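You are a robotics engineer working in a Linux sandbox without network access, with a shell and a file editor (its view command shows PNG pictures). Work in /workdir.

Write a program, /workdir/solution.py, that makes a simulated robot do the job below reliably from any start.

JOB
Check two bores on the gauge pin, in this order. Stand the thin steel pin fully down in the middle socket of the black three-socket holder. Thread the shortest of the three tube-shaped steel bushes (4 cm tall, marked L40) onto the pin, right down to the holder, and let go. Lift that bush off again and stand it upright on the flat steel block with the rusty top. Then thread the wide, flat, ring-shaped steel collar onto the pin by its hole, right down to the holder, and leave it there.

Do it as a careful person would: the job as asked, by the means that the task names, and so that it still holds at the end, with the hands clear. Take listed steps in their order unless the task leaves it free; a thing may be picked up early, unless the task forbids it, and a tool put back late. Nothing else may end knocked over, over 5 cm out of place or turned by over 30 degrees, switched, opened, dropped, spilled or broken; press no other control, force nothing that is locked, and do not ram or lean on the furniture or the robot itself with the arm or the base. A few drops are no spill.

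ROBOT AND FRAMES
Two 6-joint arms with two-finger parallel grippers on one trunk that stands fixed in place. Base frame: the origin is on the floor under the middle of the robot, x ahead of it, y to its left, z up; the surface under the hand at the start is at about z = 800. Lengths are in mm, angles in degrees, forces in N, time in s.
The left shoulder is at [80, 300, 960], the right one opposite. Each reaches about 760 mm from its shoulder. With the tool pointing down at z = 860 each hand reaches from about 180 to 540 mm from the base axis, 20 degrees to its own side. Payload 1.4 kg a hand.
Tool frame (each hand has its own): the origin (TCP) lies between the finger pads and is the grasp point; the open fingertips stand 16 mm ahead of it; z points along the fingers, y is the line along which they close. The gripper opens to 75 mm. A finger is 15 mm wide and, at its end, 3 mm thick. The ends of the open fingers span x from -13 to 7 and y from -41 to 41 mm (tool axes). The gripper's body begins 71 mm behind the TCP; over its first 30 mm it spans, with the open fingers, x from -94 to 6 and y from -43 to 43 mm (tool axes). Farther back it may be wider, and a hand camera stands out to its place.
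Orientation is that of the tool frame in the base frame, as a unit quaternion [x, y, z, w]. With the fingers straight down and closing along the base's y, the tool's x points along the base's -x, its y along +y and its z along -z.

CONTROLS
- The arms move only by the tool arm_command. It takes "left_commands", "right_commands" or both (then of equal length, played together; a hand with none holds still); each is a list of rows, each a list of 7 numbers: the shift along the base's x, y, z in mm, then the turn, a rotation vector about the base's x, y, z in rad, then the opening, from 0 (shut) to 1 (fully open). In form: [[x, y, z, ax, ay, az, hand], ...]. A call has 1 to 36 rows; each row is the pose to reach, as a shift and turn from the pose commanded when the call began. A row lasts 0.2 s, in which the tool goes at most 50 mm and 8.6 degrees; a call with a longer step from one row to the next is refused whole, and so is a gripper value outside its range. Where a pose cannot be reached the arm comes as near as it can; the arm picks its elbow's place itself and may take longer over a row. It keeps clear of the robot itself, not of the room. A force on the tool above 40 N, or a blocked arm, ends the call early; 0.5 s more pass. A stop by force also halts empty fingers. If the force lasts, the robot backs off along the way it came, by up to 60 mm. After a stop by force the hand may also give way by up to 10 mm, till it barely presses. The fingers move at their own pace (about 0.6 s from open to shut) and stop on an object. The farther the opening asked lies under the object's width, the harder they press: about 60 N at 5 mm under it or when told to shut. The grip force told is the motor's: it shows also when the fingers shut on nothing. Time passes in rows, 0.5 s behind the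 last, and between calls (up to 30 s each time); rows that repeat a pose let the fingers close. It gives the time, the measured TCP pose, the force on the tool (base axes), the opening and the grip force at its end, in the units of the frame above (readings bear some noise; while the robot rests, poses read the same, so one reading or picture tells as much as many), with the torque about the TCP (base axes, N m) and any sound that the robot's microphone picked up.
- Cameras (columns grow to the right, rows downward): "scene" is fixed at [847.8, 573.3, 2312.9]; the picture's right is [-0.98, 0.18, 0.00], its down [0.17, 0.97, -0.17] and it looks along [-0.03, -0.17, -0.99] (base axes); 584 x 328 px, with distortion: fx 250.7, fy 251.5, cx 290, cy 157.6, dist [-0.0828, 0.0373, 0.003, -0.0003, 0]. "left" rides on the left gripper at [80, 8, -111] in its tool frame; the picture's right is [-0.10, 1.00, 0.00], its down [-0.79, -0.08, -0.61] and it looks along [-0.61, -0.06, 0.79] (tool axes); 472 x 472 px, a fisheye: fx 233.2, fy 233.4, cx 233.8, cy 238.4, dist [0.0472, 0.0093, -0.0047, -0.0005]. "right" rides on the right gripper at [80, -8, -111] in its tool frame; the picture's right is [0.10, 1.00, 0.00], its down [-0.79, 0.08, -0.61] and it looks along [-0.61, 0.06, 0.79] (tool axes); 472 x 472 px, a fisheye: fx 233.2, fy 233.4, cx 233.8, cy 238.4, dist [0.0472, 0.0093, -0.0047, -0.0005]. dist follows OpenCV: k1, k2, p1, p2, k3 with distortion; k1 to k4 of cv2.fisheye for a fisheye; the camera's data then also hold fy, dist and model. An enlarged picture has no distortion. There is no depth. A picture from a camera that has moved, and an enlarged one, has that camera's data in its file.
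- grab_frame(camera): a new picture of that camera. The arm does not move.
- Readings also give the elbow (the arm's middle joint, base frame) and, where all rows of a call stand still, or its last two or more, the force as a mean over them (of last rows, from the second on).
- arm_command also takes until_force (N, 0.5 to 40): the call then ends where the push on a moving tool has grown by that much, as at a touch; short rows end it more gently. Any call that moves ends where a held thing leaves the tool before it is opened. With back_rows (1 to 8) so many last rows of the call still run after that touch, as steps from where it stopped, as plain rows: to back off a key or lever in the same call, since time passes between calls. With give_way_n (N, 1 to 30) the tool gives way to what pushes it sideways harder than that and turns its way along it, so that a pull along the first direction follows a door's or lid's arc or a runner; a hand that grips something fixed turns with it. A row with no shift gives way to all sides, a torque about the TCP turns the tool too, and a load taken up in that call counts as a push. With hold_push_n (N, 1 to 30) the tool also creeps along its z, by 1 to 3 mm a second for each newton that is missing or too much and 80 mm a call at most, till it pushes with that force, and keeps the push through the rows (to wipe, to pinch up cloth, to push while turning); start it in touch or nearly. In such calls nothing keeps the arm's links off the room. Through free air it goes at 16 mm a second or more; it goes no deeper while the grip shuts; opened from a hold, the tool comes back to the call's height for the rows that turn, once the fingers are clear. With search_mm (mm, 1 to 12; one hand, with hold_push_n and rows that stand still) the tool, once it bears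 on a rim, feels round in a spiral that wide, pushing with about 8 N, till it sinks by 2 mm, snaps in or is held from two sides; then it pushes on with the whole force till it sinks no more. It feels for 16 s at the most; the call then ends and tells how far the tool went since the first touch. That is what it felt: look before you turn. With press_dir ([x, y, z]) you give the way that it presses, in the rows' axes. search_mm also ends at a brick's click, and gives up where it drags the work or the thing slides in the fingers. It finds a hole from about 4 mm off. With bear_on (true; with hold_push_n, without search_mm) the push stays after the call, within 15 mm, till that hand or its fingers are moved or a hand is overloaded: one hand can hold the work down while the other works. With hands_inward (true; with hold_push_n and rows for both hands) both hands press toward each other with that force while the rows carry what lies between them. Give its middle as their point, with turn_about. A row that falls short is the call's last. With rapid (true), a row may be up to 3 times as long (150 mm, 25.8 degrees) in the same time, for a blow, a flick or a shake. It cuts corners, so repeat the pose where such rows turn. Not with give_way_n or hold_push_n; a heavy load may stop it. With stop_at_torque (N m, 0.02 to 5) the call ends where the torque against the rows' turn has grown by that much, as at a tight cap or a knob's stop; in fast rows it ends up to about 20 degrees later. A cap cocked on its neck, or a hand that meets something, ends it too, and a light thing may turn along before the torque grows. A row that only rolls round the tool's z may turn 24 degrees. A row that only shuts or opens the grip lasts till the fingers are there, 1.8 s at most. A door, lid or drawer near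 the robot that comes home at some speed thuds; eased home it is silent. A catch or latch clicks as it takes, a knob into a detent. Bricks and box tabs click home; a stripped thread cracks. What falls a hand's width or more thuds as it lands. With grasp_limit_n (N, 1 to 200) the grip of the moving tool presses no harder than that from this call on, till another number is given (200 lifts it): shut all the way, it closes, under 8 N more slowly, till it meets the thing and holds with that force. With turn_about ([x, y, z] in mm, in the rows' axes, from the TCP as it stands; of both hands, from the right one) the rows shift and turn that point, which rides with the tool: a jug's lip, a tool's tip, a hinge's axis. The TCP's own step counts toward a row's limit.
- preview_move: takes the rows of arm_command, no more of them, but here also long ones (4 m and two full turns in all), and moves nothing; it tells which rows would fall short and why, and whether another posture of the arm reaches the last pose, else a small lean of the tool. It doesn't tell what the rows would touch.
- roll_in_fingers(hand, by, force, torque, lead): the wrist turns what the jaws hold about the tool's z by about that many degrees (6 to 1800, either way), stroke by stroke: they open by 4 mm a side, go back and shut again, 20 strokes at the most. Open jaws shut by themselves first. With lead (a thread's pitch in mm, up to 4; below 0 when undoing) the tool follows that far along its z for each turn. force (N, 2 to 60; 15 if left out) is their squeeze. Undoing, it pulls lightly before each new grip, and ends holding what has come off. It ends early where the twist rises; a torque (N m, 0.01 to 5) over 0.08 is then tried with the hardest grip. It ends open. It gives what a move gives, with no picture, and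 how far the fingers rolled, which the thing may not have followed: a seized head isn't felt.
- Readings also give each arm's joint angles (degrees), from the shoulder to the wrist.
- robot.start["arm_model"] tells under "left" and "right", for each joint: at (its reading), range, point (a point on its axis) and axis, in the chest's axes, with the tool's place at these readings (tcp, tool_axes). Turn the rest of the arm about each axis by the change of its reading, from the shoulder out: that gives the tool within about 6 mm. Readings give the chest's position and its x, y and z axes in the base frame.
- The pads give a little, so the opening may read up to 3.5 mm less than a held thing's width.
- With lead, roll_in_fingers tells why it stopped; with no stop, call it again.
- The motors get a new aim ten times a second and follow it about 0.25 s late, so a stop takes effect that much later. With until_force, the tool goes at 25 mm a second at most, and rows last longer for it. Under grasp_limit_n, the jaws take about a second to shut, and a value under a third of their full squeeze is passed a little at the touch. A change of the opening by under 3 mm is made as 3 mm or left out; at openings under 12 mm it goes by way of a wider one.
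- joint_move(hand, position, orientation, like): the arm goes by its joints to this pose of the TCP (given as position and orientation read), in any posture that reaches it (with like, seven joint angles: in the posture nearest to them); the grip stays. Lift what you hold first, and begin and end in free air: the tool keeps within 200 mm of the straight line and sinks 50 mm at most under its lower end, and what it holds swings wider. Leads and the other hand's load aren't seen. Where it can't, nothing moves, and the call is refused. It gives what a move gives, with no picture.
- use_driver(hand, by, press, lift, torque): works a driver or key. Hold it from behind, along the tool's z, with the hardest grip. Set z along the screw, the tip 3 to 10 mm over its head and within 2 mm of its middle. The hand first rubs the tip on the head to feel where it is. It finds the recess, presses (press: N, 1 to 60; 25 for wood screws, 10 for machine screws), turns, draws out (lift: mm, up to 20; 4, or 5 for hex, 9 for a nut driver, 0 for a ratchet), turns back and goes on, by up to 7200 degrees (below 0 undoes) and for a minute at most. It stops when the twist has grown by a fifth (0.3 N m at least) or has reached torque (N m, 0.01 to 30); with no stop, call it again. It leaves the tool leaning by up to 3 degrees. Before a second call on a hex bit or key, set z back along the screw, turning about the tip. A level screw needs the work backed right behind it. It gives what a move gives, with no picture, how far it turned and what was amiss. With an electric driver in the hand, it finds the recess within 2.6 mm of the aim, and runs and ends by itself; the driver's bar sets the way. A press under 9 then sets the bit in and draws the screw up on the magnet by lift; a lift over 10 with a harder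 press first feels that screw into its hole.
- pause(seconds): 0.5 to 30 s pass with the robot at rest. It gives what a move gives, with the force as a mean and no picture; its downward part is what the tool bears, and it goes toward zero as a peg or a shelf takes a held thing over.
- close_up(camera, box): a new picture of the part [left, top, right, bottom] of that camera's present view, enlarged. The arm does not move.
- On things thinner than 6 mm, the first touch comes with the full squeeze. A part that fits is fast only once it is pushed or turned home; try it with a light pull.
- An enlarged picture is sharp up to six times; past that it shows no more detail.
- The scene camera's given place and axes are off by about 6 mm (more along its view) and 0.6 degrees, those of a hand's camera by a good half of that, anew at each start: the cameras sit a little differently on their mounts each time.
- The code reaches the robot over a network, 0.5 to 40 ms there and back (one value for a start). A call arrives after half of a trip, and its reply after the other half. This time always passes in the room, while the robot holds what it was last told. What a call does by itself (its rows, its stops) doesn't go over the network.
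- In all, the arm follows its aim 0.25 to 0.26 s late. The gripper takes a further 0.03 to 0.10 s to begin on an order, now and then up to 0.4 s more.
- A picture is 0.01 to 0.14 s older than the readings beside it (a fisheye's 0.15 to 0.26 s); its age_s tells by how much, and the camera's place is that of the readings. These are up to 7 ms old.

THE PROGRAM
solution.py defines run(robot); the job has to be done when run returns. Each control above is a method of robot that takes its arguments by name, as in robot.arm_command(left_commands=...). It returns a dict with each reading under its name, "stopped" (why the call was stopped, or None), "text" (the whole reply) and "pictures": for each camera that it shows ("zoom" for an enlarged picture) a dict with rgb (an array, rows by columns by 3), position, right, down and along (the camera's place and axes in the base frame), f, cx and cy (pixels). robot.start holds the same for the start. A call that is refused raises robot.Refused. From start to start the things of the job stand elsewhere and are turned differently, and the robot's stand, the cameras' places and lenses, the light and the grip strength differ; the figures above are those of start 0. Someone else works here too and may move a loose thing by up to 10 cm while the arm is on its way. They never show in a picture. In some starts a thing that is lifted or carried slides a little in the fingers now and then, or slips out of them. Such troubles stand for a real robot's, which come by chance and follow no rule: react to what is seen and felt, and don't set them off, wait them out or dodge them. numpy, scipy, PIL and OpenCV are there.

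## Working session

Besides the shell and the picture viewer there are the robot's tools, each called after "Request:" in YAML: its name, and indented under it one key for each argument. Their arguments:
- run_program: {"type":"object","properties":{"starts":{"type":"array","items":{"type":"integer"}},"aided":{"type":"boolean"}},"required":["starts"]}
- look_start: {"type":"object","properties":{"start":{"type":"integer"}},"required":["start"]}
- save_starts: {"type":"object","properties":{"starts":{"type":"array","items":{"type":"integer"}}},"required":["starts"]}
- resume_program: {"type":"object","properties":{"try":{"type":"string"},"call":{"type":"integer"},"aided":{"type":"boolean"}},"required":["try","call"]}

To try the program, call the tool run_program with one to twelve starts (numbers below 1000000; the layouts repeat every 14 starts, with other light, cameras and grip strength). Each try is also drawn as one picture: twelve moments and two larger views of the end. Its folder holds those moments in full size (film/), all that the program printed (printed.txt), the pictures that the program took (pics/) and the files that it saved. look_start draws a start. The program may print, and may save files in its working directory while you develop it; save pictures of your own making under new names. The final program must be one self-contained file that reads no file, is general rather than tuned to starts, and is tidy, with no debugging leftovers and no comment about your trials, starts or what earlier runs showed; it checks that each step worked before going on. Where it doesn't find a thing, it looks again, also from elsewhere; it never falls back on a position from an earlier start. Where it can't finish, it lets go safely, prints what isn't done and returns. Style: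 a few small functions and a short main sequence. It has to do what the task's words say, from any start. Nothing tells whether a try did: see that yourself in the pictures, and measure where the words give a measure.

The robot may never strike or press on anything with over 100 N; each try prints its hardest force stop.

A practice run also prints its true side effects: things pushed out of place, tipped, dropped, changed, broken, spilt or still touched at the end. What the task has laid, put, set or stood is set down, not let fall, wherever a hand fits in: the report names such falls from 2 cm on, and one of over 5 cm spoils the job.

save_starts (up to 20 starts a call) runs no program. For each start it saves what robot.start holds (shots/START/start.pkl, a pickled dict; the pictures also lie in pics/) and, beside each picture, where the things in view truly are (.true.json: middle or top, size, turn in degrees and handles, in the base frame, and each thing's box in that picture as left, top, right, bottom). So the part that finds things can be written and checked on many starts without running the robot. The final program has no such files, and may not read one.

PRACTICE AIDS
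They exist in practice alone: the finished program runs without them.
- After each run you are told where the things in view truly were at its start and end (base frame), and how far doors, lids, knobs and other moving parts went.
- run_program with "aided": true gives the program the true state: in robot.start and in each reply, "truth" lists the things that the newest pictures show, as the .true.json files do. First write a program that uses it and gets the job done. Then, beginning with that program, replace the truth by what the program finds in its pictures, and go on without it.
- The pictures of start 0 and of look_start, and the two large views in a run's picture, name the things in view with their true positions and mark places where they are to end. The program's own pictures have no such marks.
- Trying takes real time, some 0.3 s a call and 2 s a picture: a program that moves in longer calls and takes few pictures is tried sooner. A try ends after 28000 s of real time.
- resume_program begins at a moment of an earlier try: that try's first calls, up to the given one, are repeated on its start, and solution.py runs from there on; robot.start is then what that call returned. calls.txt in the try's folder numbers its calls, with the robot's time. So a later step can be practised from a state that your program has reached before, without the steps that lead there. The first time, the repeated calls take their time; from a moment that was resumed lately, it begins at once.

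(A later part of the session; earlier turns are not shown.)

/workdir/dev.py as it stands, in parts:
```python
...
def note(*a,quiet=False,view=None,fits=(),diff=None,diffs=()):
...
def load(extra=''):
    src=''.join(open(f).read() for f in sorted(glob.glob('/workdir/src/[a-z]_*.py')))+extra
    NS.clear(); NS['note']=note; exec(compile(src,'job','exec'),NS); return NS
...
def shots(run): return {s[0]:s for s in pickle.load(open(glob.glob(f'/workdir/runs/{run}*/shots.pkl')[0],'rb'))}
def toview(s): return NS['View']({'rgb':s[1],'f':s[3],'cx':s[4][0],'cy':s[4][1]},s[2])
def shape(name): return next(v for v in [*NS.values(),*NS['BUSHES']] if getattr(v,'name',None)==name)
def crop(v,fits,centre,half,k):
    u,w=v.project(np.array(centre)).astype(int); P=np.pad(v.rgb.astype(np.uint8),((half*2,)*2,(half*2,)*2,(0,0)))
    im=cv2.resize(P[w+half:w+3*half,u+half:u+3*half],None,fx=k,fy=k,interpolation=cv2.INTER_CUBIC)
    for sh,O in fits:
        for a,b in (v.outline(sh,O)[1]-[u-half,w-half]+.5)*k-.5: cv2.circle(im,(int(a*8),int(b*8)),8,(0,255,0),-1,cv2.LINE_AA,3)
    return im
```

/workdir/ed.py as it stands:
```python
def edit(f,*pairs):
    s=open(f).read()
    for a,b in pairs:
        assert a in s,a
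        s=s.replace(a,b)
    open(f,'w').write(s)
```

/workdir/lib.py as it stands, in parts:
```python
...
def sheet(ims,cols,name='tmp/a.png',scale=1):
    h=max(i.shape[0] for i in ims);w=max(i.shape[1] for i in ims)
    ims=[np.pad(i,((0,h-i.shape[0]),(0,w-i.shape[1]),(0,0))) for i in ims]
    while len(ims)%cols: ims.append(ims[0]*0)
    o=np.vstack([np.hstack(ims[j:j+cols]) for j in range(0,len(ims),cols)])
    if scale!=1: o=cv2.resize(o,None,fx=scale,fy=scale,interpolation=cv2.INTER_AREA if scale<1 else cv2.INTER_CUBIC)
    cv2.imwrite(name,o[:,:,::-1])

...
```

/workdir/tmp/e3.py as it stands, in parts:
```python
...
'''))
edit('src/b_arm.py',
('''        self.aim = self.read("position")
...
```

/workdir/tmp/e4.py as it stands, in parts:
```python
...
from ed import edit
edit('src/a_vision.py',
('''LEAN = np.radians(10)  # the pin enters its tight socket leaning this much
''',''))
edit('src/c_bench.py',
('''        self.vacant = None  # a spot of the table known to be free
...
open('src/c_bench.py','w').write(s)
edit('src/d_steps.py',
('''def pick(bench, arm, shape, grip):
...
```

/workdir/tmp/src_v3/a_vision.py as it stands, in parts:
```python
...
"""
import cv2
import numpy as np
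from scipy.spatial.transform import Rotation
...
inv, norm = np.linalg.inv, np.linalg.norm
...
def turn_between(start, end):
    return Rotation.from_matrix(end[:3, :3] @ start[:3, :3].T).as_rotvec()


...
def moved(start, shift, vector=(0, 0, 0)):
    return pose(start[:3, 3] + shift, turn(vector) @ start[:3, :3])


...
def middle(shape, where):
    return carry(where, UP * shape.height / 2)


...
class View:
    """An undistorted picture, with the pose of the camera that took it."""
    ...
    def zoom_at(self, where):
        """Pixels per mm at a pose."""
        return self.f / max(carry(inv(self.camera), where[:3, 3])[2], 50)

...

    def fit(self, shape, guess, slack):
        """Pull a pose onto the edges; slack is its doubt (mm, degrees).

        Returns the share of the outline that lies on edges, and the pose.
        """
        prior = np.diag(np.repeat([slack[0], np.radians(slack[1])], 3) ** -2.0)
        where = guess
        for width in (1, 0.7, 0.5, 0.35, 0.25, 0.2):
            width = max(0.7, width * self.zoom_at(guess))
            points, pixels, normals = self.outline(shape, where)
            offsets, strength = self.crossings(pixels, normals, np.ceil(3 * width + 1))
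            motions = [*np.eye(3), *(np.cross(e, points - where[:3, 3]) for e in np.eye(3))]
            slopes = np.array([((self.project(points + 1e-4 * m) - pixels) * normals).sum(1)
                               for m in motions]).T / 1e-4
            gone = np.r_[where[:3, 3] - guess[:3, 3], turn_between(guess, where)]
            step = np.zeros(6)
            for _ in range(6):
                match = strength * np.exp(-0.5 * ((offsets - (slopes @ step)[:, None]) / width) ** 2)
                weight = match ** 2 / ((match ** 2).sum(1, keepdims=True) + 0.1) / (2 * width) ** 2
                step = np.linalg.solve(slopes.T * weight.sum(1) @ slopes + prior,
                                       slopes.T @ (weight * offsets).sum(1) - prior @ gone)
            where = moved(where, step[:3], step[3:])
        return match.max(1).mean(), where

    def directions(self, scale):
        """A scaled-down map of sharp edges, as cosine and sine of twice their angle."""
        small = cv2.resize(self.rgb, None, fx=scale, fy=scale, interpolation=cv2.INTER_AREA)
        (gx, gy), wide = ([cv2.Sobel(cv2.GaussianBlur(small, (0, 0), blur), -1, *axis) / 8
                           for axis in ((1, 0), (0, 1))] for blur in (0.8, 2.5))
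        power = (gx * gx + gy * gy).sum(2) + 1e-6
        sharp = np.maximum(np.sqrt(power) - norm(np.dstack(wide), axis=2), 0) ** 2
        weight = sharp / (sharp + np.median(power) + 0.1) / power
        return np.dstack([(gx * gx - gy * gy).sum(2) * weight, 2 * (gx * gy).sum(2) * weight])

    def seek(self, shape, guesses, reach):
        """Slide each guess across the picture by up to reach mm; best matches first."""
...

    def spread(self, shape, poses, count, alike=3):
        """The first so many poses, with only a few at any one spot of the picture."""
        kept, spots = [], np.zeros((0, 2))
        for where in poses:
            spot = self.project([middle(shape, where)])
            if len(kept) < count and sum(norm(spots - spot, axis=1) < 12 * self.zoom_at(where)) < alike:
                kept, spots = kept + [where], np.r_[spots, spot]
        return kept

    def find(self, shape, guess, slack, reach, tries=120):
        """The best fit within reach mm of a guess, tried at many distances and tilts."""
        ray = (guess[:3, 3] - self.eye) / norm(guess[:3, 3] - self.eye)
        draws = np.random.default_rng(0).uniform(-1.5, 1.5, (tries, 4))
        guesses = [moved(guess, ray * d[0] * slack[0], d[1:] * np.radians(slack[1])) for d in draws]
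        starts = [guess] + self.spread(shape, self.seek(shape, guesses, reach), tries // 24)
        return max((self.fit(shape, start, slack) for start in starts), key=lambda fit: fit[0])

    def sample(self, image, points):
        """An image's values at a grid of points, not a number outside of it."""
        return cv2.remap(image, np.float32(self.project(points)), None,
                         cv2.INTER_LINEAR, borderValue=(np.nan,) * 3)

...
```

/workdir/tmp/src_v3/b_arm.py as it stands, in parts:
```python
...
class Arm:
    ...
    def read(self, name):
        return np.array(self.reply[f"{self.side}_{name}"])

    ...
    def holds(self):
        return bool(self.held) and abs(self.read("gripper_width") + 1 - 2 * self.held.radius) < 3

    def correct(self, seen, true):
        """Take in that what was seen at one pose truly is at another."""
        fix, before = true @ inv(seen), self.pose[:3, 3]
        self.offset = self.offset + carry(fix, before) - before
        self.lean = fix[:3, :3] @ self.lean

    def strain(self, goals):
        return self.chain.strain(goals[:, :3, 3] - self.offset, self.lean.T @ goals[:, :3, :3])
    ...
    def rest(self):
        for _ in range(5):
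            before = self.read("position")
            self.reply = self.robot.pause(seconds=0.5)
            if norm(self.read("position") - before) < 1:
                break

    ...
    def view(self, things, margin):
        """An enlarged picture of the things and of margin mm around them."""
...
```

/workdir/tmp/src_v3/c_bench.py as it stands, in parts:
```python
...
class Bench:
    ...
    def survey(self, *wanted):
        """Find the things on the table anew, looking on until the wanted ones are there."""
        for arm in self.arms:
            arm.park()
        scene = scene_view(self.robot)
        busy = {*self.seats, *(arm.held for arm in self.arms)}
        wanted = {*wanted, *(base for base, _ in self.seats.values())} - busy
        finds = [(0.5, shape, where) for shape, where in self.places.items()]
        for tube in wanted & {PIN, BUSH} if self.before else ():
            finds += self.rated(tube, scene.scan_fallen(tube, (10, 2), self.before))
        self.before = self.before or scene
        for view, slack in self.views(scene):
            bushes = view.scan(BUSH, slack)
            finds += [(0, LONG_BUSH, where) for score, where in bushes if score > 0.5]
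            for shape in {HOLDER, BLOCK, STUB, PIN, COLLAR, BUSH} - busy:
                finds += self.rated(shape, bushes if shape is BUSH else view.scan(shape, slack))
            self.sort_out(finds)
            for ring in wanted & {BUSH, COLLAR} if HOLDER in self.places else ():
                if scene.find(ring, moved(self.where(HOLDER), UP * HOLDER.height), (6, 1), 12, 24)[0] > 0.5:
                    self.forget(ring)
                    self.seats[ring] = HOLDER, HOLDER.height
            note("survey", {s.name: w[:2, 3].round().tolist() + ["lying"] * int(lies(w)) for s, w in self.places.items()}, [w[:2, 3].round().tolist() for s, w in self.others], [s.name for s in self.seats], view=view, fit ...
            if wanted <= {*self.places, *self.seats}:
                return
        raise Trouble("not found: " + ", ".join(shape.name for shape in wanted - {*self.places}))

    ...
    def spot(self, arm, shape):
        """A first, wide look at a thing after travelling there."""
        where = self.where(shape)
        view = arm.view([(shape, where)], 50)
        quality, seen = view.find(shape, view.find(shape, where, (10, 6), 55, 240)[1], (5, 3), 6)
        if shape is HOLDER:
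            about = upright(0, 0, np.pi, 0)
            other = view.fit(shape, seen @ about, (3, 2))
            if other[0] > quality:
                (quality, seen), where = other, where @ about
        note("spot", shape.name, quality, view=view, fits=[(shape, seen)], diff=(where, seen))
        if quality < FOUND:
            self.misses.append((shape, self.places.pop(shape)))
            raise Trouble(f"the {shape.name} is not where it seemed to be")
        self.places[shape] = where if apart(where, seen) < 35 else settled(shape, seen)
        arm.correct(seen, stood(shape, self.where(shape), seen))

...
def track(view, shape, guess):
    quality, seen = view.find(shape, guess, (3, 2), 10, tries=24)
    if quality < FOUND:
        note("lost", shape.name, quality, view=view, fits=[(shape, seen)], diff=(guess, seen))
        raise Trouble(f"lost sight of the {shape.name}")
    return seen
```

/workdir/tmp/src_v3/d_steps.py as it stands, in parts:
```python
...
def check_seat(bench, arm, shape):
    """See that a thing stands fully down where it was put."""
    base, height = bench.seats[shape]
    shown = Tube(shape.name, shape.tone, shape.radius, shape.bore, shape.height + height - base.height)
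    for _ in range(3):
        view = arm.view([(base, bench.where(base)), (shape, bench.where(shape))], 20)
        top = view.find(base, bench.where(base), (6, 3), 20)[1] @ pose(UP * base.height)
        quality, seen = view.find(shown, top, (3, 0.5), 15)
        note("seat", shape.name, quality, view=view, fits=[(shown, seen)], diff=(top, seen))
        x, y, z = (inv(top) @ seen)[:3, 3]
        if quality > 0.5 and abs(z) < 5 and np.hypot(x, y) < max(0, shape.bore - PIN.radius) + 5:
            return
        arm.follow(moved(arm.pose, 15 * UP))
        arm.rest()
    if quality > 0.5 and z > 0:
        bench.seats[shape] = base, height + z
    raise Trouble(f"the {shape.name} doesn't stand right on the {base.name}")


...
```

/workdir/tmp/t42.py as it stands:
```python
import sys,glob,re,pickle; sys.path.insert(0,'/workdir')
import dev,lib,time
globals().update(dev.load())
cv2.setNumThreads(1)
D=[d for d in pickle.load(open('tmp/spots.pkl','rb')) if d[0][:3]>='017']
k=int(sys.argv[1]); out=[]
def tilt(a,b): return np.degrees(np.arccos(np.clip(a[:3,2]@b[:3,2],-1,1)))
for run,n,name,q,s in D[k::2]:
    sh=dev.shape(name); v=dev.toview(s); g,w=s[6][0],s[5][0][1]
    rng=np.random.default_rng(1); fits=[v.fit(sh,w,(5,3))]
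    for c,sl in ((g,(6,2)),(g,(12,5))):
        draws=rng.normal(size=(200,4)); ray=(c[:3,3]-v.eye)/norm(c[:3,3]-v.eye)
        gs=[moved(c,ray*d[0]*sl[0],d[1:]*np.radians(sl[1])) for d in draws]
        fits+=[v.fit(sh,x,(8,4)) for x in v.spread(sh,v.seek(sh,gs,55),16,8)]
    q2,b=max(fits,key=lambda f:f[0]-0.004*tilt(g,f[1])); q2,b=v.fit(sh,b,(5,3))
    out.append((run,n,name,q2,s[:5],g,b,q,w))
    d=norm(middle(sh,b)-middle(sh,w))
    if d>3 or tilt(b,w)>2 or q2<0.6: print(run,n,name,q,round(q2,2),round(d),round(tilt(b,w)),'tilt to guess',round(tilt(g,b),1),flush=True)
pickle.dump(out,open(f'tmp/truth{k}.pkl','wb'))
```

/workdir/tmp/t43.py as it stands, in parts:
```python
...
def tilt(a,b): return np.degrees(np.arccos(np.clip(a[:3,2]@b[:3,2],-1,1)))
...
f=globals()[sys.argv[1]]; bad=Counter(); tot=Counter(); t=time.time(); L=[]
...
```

View /workdir/tmp/a.png

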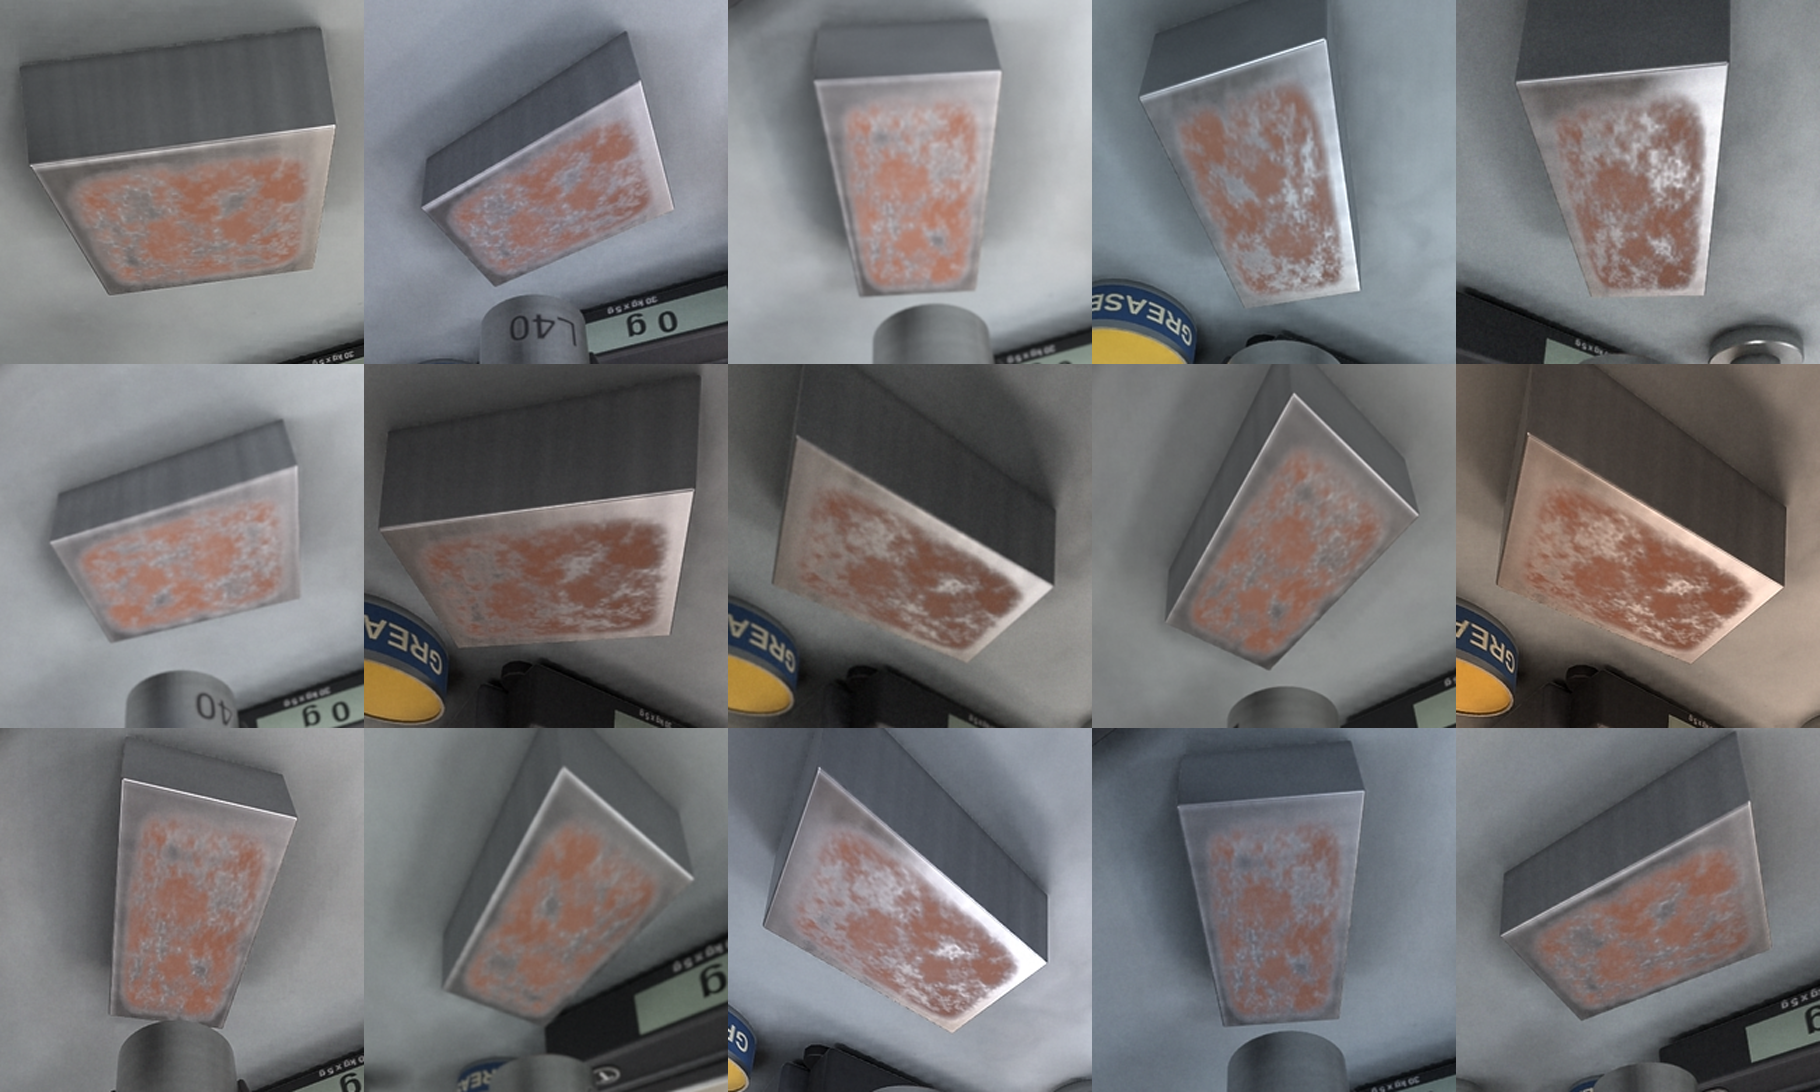

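```bash
cd /workdir; cat >> tmp/variants.py <<'E'
def two(v,shape,guess,slack,reach,tries,pen=0.001,k=4,starts=10,alike=5,n=2):
    rng=np.random.default_rng(0); centres=[guess]; fits=[]
    ray=(guess[:3,3]-v.eye)/norm(guess[:3,3]-v.eye)
    for r in (reach,)+(10,)*(n-1):
        guesses=[moved(centres[i%len(centres)],ray*d[0]*slack[0],d[1:]*np.radians(slack[1])) for i,d in enumerate(rng.normal(size=(tries,4)))]
        fits+=[v.fit(shape,s,slack) for s in v.spread(shape,v.seek(shape,guesses,r),starts,alike)]
        fits.sort(key=lambda f:pen*tilt(guess,f[1])**2-f[0])
        centres=[moved(guess,middle(shape,w)-middle(shape,guess)) for _,w in fits[:k]]
    return fits[0]
def t1(v,sh,g): return two(v,sh,g,(7,3),55,200,alike=3)
def t2(v,sh,g): return two(v,sh,g,(7,3),55,120,starts=6,alike=3,n=3,k=3)
E
sed -i 's/range((6 if n==221 else 3) if name==.block. else 1)/range((12 if n==221 else 6) if name=="block" else 2)/' tmp/t43.py
export OMP_NUM_THREADS=1 OPENBLAS_NUM_THREADS=1; time (python tmp/t43.py t1 block pin & python tmp/t43.py t2 block pin; wait)
```

```text
t2 {'block': (2, 90), 'pin': (2, 52)} 0.74s each 
  2552/221 bloc 0.68(0.79) 6 6 | 2149/158 bloc 0.62(0.84) 19 3 | 2451/113 pin 0.48(0.62) 13 6 | 2451/113 pin 0.44(0.62) 5 4
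t1 {'block': (6, 90), 'pin': (3, 52)} 0.83s each 
  2446/51 pin 0.67(0.70) 38 9 | 2552/221 bloc 0.65(0.79) 5 5 | 2552/221 bloc 0.68(0.79) 6 6 | 2552/221 bloc 0.62(0.79) 11 4 | 2146/151 bloc 0.73(0.82) 5 1 | 2149/158 bloc 0.63(0.84) 62 6 | 2451/113 pin 0.43(0.62) 21 1 | 2451/113 pin 0.49(0.62) 13 3 | 2562/199 bloc 0.47(0.81) 13 7
real	1m58.862s
user	3m43.526s
sys	0m0.263s
```

```bash
cd /workdir; cat >> tmp/variants.py <<'E'
def t3(v,sh,g): return two(v,sh,g,(7,3),55,150,starts=6,alike=2,n=4,k=4)
src=open('src/a_vision.py').read(); a=src.index('    def fit(self'); b=src.index('    def directions')
import textwrap
exec(textwrap.dedent(src[a:b]).replace('def fit','def widefit').replace('(1, 0.7, 0.5, 0.35, 0.25, 0.2)','(2, 1.4, 1, 0.7, 0.5, 0.35, 0.25, 0.2)'))
def t4(v,sh,g):
    View.fit=widefit
    return t2(v,sh,g)
E
export OMP_NUM_THREADS=1 OPENBLAS_NUM_THREADS=1; time (python tmp/t43.py t3 block pin & python tmp/t43.py t4 block pin; wait)
```

```text
t4 {'block': (5, 90), 'pin': (2, 52)} 0.83s each 
  2552/221 bloc 0.68(0.79) 6 6 | 2552/221 bloc 0.68(0.79) 6 6 | 2552/221 bloc 0.68(0.79) 6 6 | 2552/221 bloc 0.68(0.79) 6 6 | 2149/158 bloc 0.64(0.84) 10 2 | 2451/113 pin 0.70(0.62) 16 3 | 2451/113 pin 0.70(0.62) 16 3
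t3 {'block': (3, 90), 'pin': (3, 52)} 1.09s each 
  2552/221 bloc 0.68(0.79) 6 6 | 2552/221 bloc 0.68(0.79) 6 6 | 2149/158 bloc 0.62(0.84) 65 3 | 2451/68 pin 0.53(0.71) 9 4 | 2451/113 pin 0.44(0.62) 10 8 | 2451/113 pin 0.41(0.62) 17 2
real	2m35.335s
user	4m32.322s
sys	0m0.347s
```

```bash
cd /workdir; cat > tmp/t44.py <<'E'
import sys,pickle; sys.path.insert(0,'/workdir')
import dev,lib
globals().update(dev.load())
def tilt(a,b): return np.degrees(np.arccos(np.clip(a[:3,2]@b[:3,2],-1,1)))
exec(open('tmp/variants.py').read())
D=[d for k in (0,1) for d in pickle.load(open(f'tmp/truth{k}.pkl','rb'))]
ims=[]
for run,n,name,q,s,g,b,_,_ in D:
    if (run[-2:],n) not in (('49',158),('52',221)): continue
    sh=dev.shape(name); v=dev.toview(s); rng=np.random.default_rng(n); c=0
    for k in range(12 if n==221 else 6):
        sp=rng.choice([7,7,7,20]); g=moved(b,rng.normal(size=3)*[sp,sp,5],np.radians(rng.normal(size=3)*[2,2,3]))
        q2,w=t3(v,sh,g)
        if norm(middle(sh,b)-middle(sh,w))>4 and c<1:
            c+=1; print(n,(g-b)[:3,3].round(),np.degrees(turn_between(b,g)).round(1),q2,tilt(g,w))
            ims+=[dev.crop(v,[(sh,x)],middle(sh,b),150,2) for x in (w,b)]
            f=v.directions(1/2/v.zoom_at(b)); ims.append(cv2.resize(np.uint8(np.dstack([f[...,0]*127+128,f[...,1]*127+128,f[...,0]*0+128])),(600,600),interpolation=0))
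lib.sheet(ims,3)
E
python tmp/t44.py
```

```text
221 [11.  5.  5.] [-0.3  1.1 -5.4] 0.6835437584403432 6.08204948415069
158 [14. 38. -7.] [ 2.   3.1 -2.6] 0.6249442168002928 0.4483311832010641
```

View /workdir/tmp/a.png

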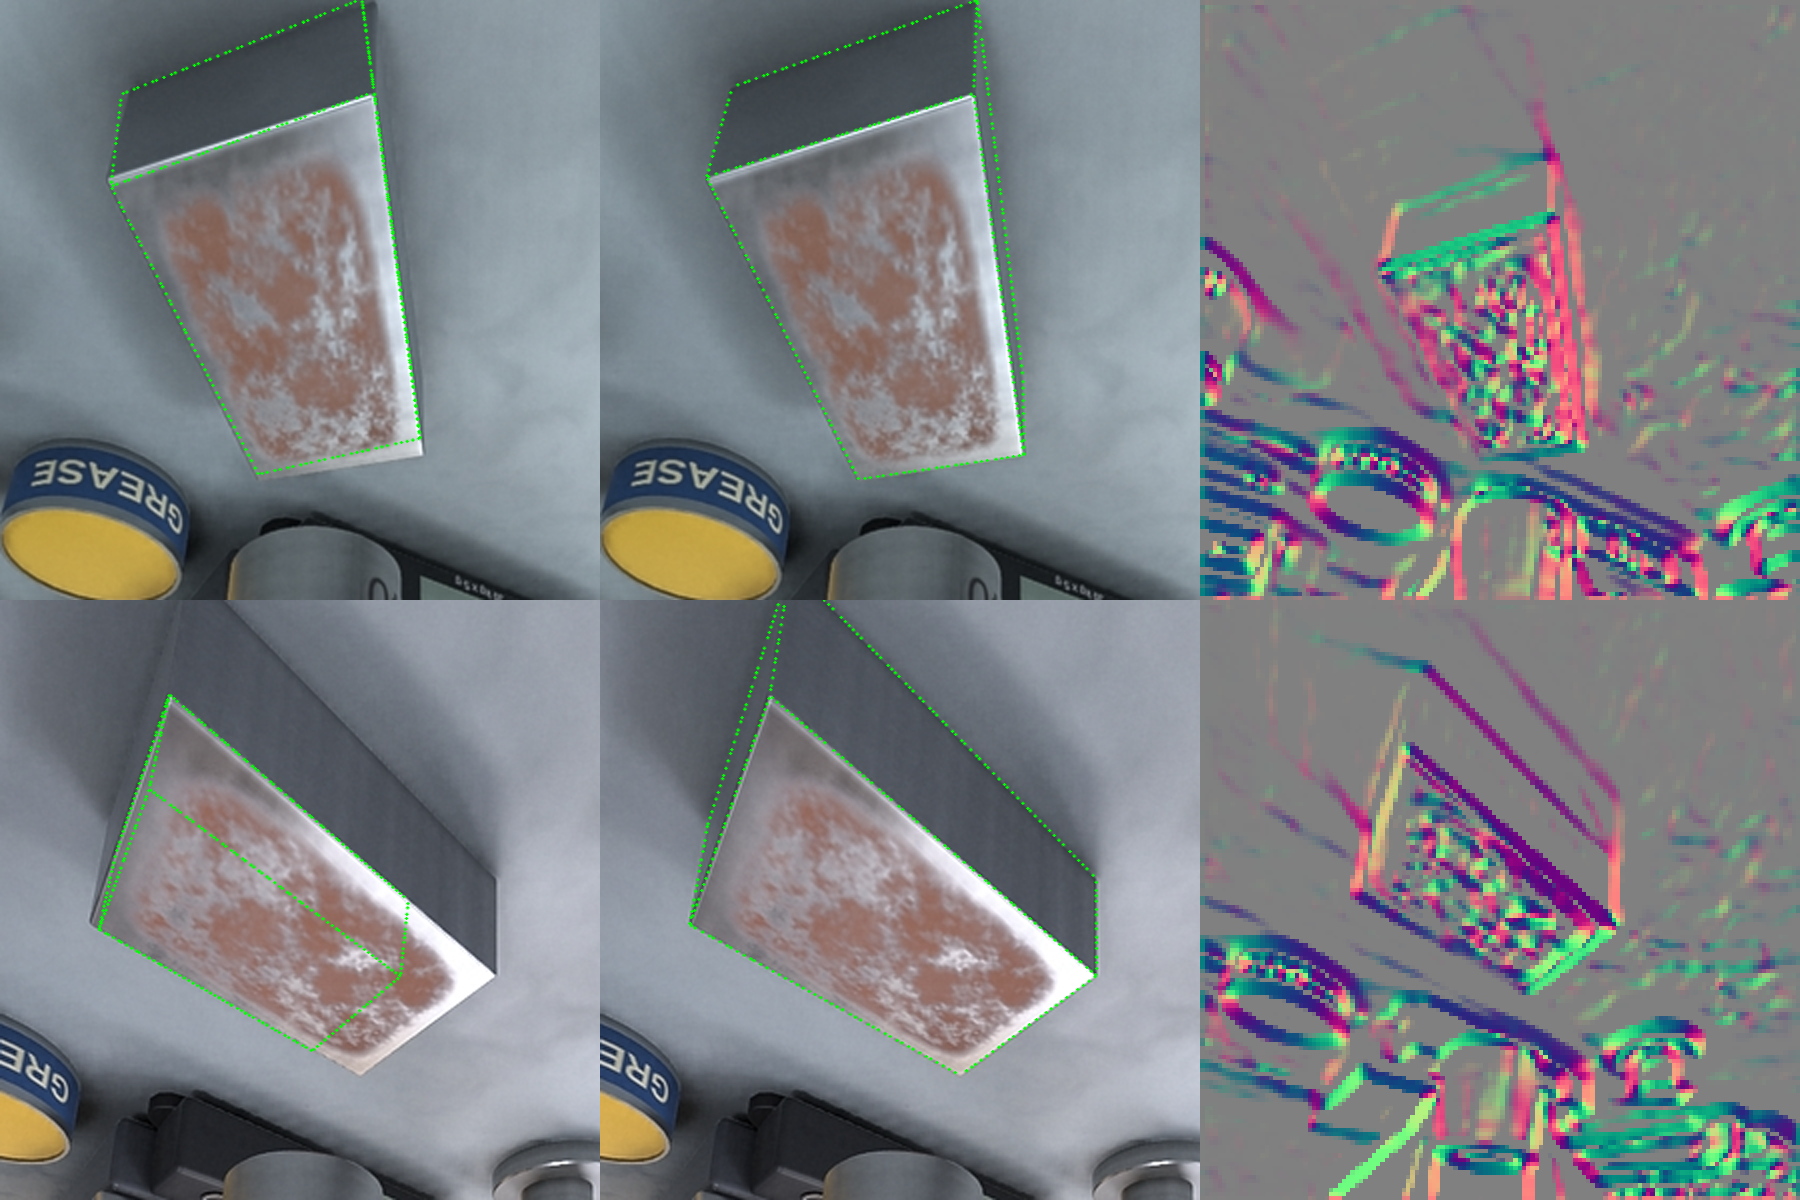

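```bash
cd /workdir; cat >> tmp/variants.py <<'E'
C=[0.5]
def crossings2(self, pixels, normals, reach):
    steps = np.arange(-reach - 4, reach + 4.1, 0.5)
    across = pixels[:, None] + steps[:, None] * normals[:, None]
    along = normals[:, None, ::-1] * [-1, 1]
    rows = np.array([cv2.remap(self.smooth, np.float32(across + k * along), None,
                                cv2.INTER_LINEAR, borderMode=cv2.BORDER_REPLICATE)
                      for k in range(-3, 4)])
    colour = rows.mean(0); ripple = rows[:, :, 9:-9].var(0).sum(2)
    fine = norm(colour[:, 10:-6] - colour[:, 6:-10], axis=2) / 2
    wide = norm(colour[:, 16:] - colour[:, :-16], axis=2) / 8
    a, b, c = fine[:, :-2], fine[:, 1:-1], fine[:, 2:]
    offsets = steps[9:-9] + np.clip((a - c) / np.minimum(a - 2 * b + c, -1e-6), -1, 1) / 4
    inside = ((pixels > 3) & (pixels < np.subtract(self.rgb.shape[1::-1], 4))).all(1)
    sharp = np.maximum(b - wide[:, 1:-1], 0) * (b >= a) * (b > c) * inside[:, None]
    return offsets, sharp ** 2 / (sharp ** 2 + np.maximum(self.noise ** 2, C[0]*ripple))
def u1(v,sh,g):
    View.crossings=crossings2; return t2(v,sh,g)
def u2(v,sh,g):
    View.crossings=crossings2; C[0]=1.5; return t2(v,sh,g)
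E
cat > tmp/t45.py <<'E'
import sys,pickle; sys.path.insert(0,'/workdir')
import dev,lib
globals().update(dev.load())
def tilt(a,b): return np.degrees(np.arccos(np.clip(a[:3,2]@b[:3,2],-1,1)))
exec(open('tmp/variants.py').read())
D=[d for k in (0,1) for d in pickle.load(open(f'tmp/truth{k}.pkl','rb'))]
R={}
for run,n,name,q,s,g,b,_,w in D:
    sh=dev.shape(name); v=dev.toview(s); out=[]
    good=q>0.575 and tilt(g,b)<4 and not (run[-2:]=='52' and n>221 and name=='block')
    for c in (0,0.25,0.5,1.5):
        View.crossings=crossings2; C[0]=c; out.append(v.fit(sh,b,(1,1))[0])
    R.setdefault((name,good),[]).append(out)
for k,r in sorted(R.items()): r=np.array(r); print(k,len(r),'mean',r.mean(0),'min',r.min(0),'max',r.max(0))
E
export OMP_NUM_THREADS=1 OPENBLAS_NUM_THREADS=1; python tmp/t45.py;  time (python tmp/t43.py u1 block pin & python tmp/t43.py u2 block pin; wait)
```

```text
('block', np.False_) 7 mean [0.52 0.5  0.49 0.47] min [0.29 0.25 0.24 0.22] max [0.67 0.65 0.64 0.61]
('block', True) 14 mean [0.83 0.81 0.8  0.76] min [0.71 0.69 0.68 0.64] max [0.94 0.93 0.91 0.88]
('bush L40', np.False_) 3 mean [0.52 0.49 0.47 0.42] min [0.27 0.2  0.18 0.15] max [0.67 0.65 0.63 0.58]
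('bush L40', True) 32 mean [0.69 0.66 0.65 0.6 ] min [0.57 0.56 0.55 0.5 ] max [0.84 0.79 0.77 0.73]
('collar', True) 15 mean [0.66 0.65 0.63 0.59] min [0.59 0.58 0.57 0.53] max [0.71 0.7  0.69 0.66]
('holder', np.False_) 3 mean [0.44 0.41 0.4  0.37] min [0.42 0.39 0.38 0.36] max [0.45 0.43 0.41 0.37]
('holder', True) 69 mean [0.81 0.79 0.78 0.75] min [0.63 0.6  0.59 0.55] max [0.96 0.94 0.93 0.9 ]
('pin', np.False_) 13 mean [0.59 0.54 0.52 0.47] min [0.29 0.24 0.22 0.19] max [0.82 0.79 0.77 0.71]
('pin', True) 26 mean [0.74 0.7  0.67 0.59] min [0.59 0.55 0.51 0.43] max [0.9  0.86 0.83 0.78]
u2 {'block': (1, 90), 'pin': (3, 52)} 0.79s each 
  2446/51 pin 0.45(0.70) 18 4 | 2552/221 bloc 0.60(0.79) 6 6 | 2451/113 pin 0.21(0.62) 6 6 | 2451/113 pin 0.32(0.62) 4 4
u1 {'block': (3, 90), 'pin': (2, 52)} 0.80s each 
  2552/221 bloc 0.64(0.79) 6 6 | 2552/221 bloc 0.64(0.79) 6 6 | 2451/113 pin 0.38(0.62) 12 5 | 2451/113 pin 0.34(0.62) 6 5 | 2562/199 bloc 0.51(0.81) 3 5
real	1m54.425s
user	3m45.636s
sys	0m0.362s
```

```bash
cd /workdir; python - <<'E'
from ed import edit
s=open('src/a_vision.py').read()
a=s.index('    def find(self'); b=s.index('    def sample(self')
s=s[:a]+'''    def find(self, shape, guess, slack, reach, tries=40):
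        """The best fit within reach mm of a guess, tried at many distances and tilts.

        Two further rounds go on from the best places so far.
        """
        ray = (guess[:3, 3] - self.eye) / norm(guess[:3, 3] - self.eye)
        fits, shifts, spread = [self.fit(shape, guess, slack)], [0], np.radians(slack[1])
        for draws in np.random.default_rng(0).normal(size=(3, tries, 4)):
            guesses = [moved(guess, shift + ray * draw[0] * slack[0], draw[1:] * spread)
                       for shift, draw in zip(cycle(shifts), draws)]
            starts = self.scatter(shape, self.seek(shape, guesses, reach), tries // 20)
            fits += [self.fit(shape, start, slack) for start in starts]
            fits.sort(key=lambda fit: (0.1 * norm((fit[1] - guess)[:3, 2]) / spread) ** 2 - fit[0])
            shifts, reach = [middle(shape, at) - middle(shape, guess) for _, at in fits[:3]], min(reach, 10)
        return fits[0]

'''+s[b:]
s=s.replace('self.spread(','self.scatter(').replace('def spread(','def scatter(').replace('import cv2\n','from itertools import cycle\n\nimport cv2\n')
open('src/a_vision.py','w').write(s)
edit('src/c_bench.py',('view.find(shape, view.find(shape, where, (10, 6), 55, 240)[1], (5, 3), 6)','view.find(shape, where, (7, 3), 55, 160)'),
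 ('(6, 1), 12, 24)','(6, 1), 12, 20)'),('(3, 2), 10, tries=24)','(3, 2), 10, 20)'))
E
sed -i 's/v\.spread(/v.scatter(/g' tmp/variants.py tmp/t42.py
cat >> tmp/variants.py <<'E'
def new(v,sh,g): return v.find(sh,g,(7,3),55,160)
E
cat > tmp/t46.py <<'E'
"""replay recorded looks: compare the present track/check_grip with the recorded result"""
import sys,glob,re,pickle; sys.path.insert(0,'/workdir')
import dev,lib,time
globals().update(dev.load()); cv2.setNumThreads(1)
def tilt(a,b): return np.degrees(np.arccos(np.clip(a[:3,2]@b[:3,2],-1,1)))
t=time.time(); N=0; E={}
for run in sys.argv[1:]:
    S=dev.shots(run); L=open(glob.glob(f'runs/{run}*/notes.txt')[0]).read()
    for m in re.finditer(r'\[(\d+) \d+s\] (look|grip) ',L):
        s=S[int(m[1])]; v=dev.toview(s)
        for (name,w),g in zip(s[5],s[6]):
            sh=dev.shape(name); N+=1
            q,x=v.find(sh,g,(3,2),10,20) if m[2]=='look' else v.find(sh,g,(4,6),18)
            d=norm(x[:3,3]-w[:3,3]); E.setdefault(name,[]).append((d,tilt(x,w)))
            if d>1.5 or tilt(x,w)>1.5: print(run,m[1],m[2],name,'%.2f was %.2f'%(q,v.fit(sh,w,(.1,.1))[0]),'%.1f mm %.1f deg'%(d,tilt(x,w)),'from guess %.1f was %.1f'%(tilt(x,g),tilt(w,g)))
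print(N,(time.time()-t)/N,{k:np.percentile(e,95,axis=0) for k,e in E.items()})
E
export OMP_NUM_THREADS=1 OPENBLAS_NUM_THREADS=1; time (python tmp/t43.py new & python tmp/t46.py 025_start53 025_start54 025_start55 025_start57 025_start58 025_start62 025_start65 020_start42 021_start46; wait)
```

```text
025_start53 163 look bush L40 0.59 was 0.59 3.0 mm 8.1 deg from guess 2.1 was 6.0
025_start53 171 look bush L40 0.54 was 0.52 3.6 mm 1.8 deg from guess 2.2 was 1.3
025_start53 175 look bush L40 0.49 was 0.51 2.5 mm 4.1 deg from guess 0.8 was 3.3
025_start55 153 look bush L40 0.65 was 0.68 0.8 mm 2.4 deg from guess 1.2 was 3.5
025_start55 157 look bush L40 0.64 was 0.59 1.2 mm 2.4 deg from guess 2.4 was 0.3
025_start57 218 look bush L40 0.62 was 0.59 1.0 mm 2.9 deg from guess 3.1 was 0.6
025_start57 222 look bush L40 0.66 was 0.63 1.4 mm 3.1 deg from guess 0.2 was 2.9
020_start42 234 look holder 0.74 was 0.68 1.5 mm 2.1 deg from guess 5.3 was 3.9
910 0.23126761808500185 {'pin': array([0.25, 0.15]), 'holder': array([0.08, 0.11]), 'bush L40': array([0.14, 0.15]), 'block': array([0.22, 0.6 ]), 'collar': array([0.04, 0.05])}
new {'bush L40': (0, 64), 'holder': (3, 66), 'block': (3, 90), 'collar': (0, 30), 'pin': (2, 52)} 1.28s each 
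  2346/63 hold 0.63(0.63) 2 3 | 2346/63 hold 0.63(0.63) 2 3 | 2446/51 pin 0.67(0.70) 38 9 | 2552/221 bloc 0.65(0.79) 5 5 | 2552/221 bloc 0.68(0.79) 6 6 | 2146/200 hold 0.67(0.67) 2 3 | 2149/158 bloc 0.69(0.84) 9 2 | 2451/113 pin 0.45(0.62) 18 5
real	6m26.800s
user	9m53.812s
sys	0m0.736s
```

```bash
cd /workdir; python - <<'E'
from ed import edit
edit('src/d_steps.py',('''    arm.rest()
    if arm.held and not arm.holds():''','''    arm.offset, arm.lean = np.zeros(3), np.eye(3)
    arm.rest()
    if arm.held and not arm.holds():'''))
edit('src/b_arm.py',('''        self.lean = fix[:3, :3] @ self.lean
''','''        self.lean = fix[:3, :3] @ self.lean
        note("total", self.offset, np.degrees(turn_between(np.eye(4), self.lean)), quiet=norm(turn_between(np.eye(4), self.lean)) < 0.1)
'''))
import sys; sys.path.insert(0,'.')
from lib import *
ims=[cv2.imread(f'runs/024_start51/v{n:03d}.jpg')[:,:,::-1] for n in (45,48,51,76,94,99,118,123,138,160,166)]
sheet(ims,4,'tmp/a.png',0.9)
E
sed -n 40,56p runs/024_start51/calls.txt | cut -c1-200; cut -c1-200 runs/024_start46/notes.txt | grep -v fallen | sed -n 5,60p
```

```text
40 55.2 s close_up
41 55.2 s close_up
42 55.3 s close_up
43 69.1 s arm_command
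44 70.1 s pause
45 70.1 s close_up
46 73.4 s arm_command
47 74.4 s arm_command
48 74.4 s close_up
49 75.8 s arm_command
50 76.7 s arm_command
51 76.8 s close_up
52 78.0 s arm_command
53 79.9 s arm_command
54 80.9 s pause
55 82.2 s arm_command
56 84.2 s arm_command
[27 36s] look [0.83] d[ 1.7 -0.8 -0.5] r[ 0.  -0.2  0. ]
[27 36s] grasp error [-0.94  0.81 -1.11]
[28 37s] width 15.8
[32 44s] TROUBLE test drop
[47 56s] survey {'holder': [371.0, 24.0], 'block': [552.0, 33.0], 'pin': [407.0, 141.0, 'lying'], 'bush L40': [422.0, -189.0], 'collar': [374.0, -94.0], "stub's flange": [554.0, 196.0]} [[590.0, -208.
[47 56s] plan pin left 13.92 pitch -50.00 [403. 146. 800.] False
[51 75s] spot pin 0.70 d[-3.6 -3.3 -1.7] r[ 3.3 -5.7 -3. ]
[55 80s] look [0.77] d[-1.5  2.2  0.4] r[-0.  -0.   0.2]
[58 82s] look [0.88] d[-0.  -1.6 -0.8] r[-0.3 -0.1 -0.1]
[58 82s] grasp error [0.44 1.14 0.96]
[59 83s] width 15.7
[62 93s] TROUBLE the left arm was stopped: stopped in row 17 (left hand): the held thing left the tool; the commanded pose is now the measured one
[77 104s] survey {'holder': [371.0, 24.0], 'block': [550.0, 25.0], 'bush L40': [422.0, -189.0], 'collar': [374.0, -94.0], 'pin': [431.0, 92.0, 'lying'], "stub's flange": [554.0, 196.0]} [[590.0, -207.
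[77 104s] plan pin left 9.56 pitch 58.00 [403. 146. 800.] False
[80 122s] spot pin 0.74 d[ -0.6  -4.9 -13.1] r[-5.8 -0.5 -0.3]
[85 128s] look [0.62] d[-1.2 -0.7 -0.8] r[ 0.2 -0.   0.4]
[89 133s] TROUBLE the left arm was stopped: stopped in row 2 (left hand): the force on the tool passed its limit at 46 N (the readings are from after the stop); the commanded pose is now the measured 
[103 145s] survey {'holder': [371.0, 24.0], 'block': [552.0, 33.0], 'bush L40': [422.0, -189.0], 'collar': [374.0, -94.0], "stub's flange": [554.0, 196.0], 'pin': [431.0, 92.0, 'lying']} [[590.0, -207
[103 145s] plan pin left 9.74 pitch 58.00 [403. 146. 800.] False
[106 163s] spot pin 0.73 d[ 4.6 -0.1 -6.2] r[ 2.2 -5.1 -0.8]
[109 167s] lost pin 0.34 d[-1.9 -4.  -0.9] r[-0.1 -0.2 -0.2]
[109 167s] TROUBLE lost sight of the pin
[123 179s] survey {'holder': [371.0, 24.0], 'block': [553.0, 34.0], 'bush L40': [422.0, -189.0], 'collar': [373.0, -94.0], "stub's flange": [554.0, 196.0], 'pin': [675.0, 199.0]} [[590.0, -207.0], [55
[123 179s] plan pin left 7.51 pitch 45.00 [371.  24. 806.] False
[126 200s] spot pin 0.26 d[-12.  -14.   11.1] r[ 2.1 -3.   4.1]
[126 200s] TROUBLE the pin is not where it seemed to be
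[140 212s] survey {'holder': [371.0, 24.0], 'block': [552.0, 33.0], 'bush L40': [422.0, -189.0], 'collar': [373.0, -95.0], "stub's flange": [554.0, 196.0], 'pin': [675.0, 199.0]} [[590.0, -207.0], [55
[140 212s] plan pin left 7.54 pitch 45.00 [371.  24. 806.] False
[143 232s] spot pin 0.31 d[ 31.5 -27.2   4.8] r[-10.2 -17.6   1.4]
[143 232s] TROUBLE the pin is not where it seemed to be
[157 245s] survey {'holder': [371.0, 24.0], 'block': [552.0, 33.0], 'bush L40': [422.0, -188.0], 'collar': [374.0, -94.0], "stub's flange": [554.0, 196.0], 'pin': [298.0, 7.0]} [[590.0, -207.0], [555.
[157 245s] plan pin left 1.53 pitch 0.00 [371.  24. 806.] False
[160 264s] spot pin 0.34 d[ -6.1 -64.6  20. ] r[-8.2  3.5  1.1]
[160 264s] TROUBLE the pin is not where it seemed to be
[174 276s] survey {'holder': [371.0, 24.0], 'block': [552.0, 33.0], 'bush L40': [422.0, -189.0], 'collar': [374.0, -94.0], "stub's flange": [554.0, 196.0]} [[590.0, -207.0], [555.0, -287.0], [554.0, 1
[177 292s] survey {'holder': [371.0, 24.0], 'block': [552.0, 46.0], 'bush L40': [422.0, -189.0], 'collar': [374.0, -94.0], "stub's flange": [554.0, 196.0], 'pin': [720.0, 224.0]} [[590.0, -207.0], [55
[177 292s] plan pin left 35.42 pitch 45.00 [371.  24. 806.] False
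[181 307s] spot pin 0.34 d[-36.5 -36.   17.5] r[ -8.7 -12.8  -9.3]
[181 307s] TROUBLE the pin is not where it seemed to be
```

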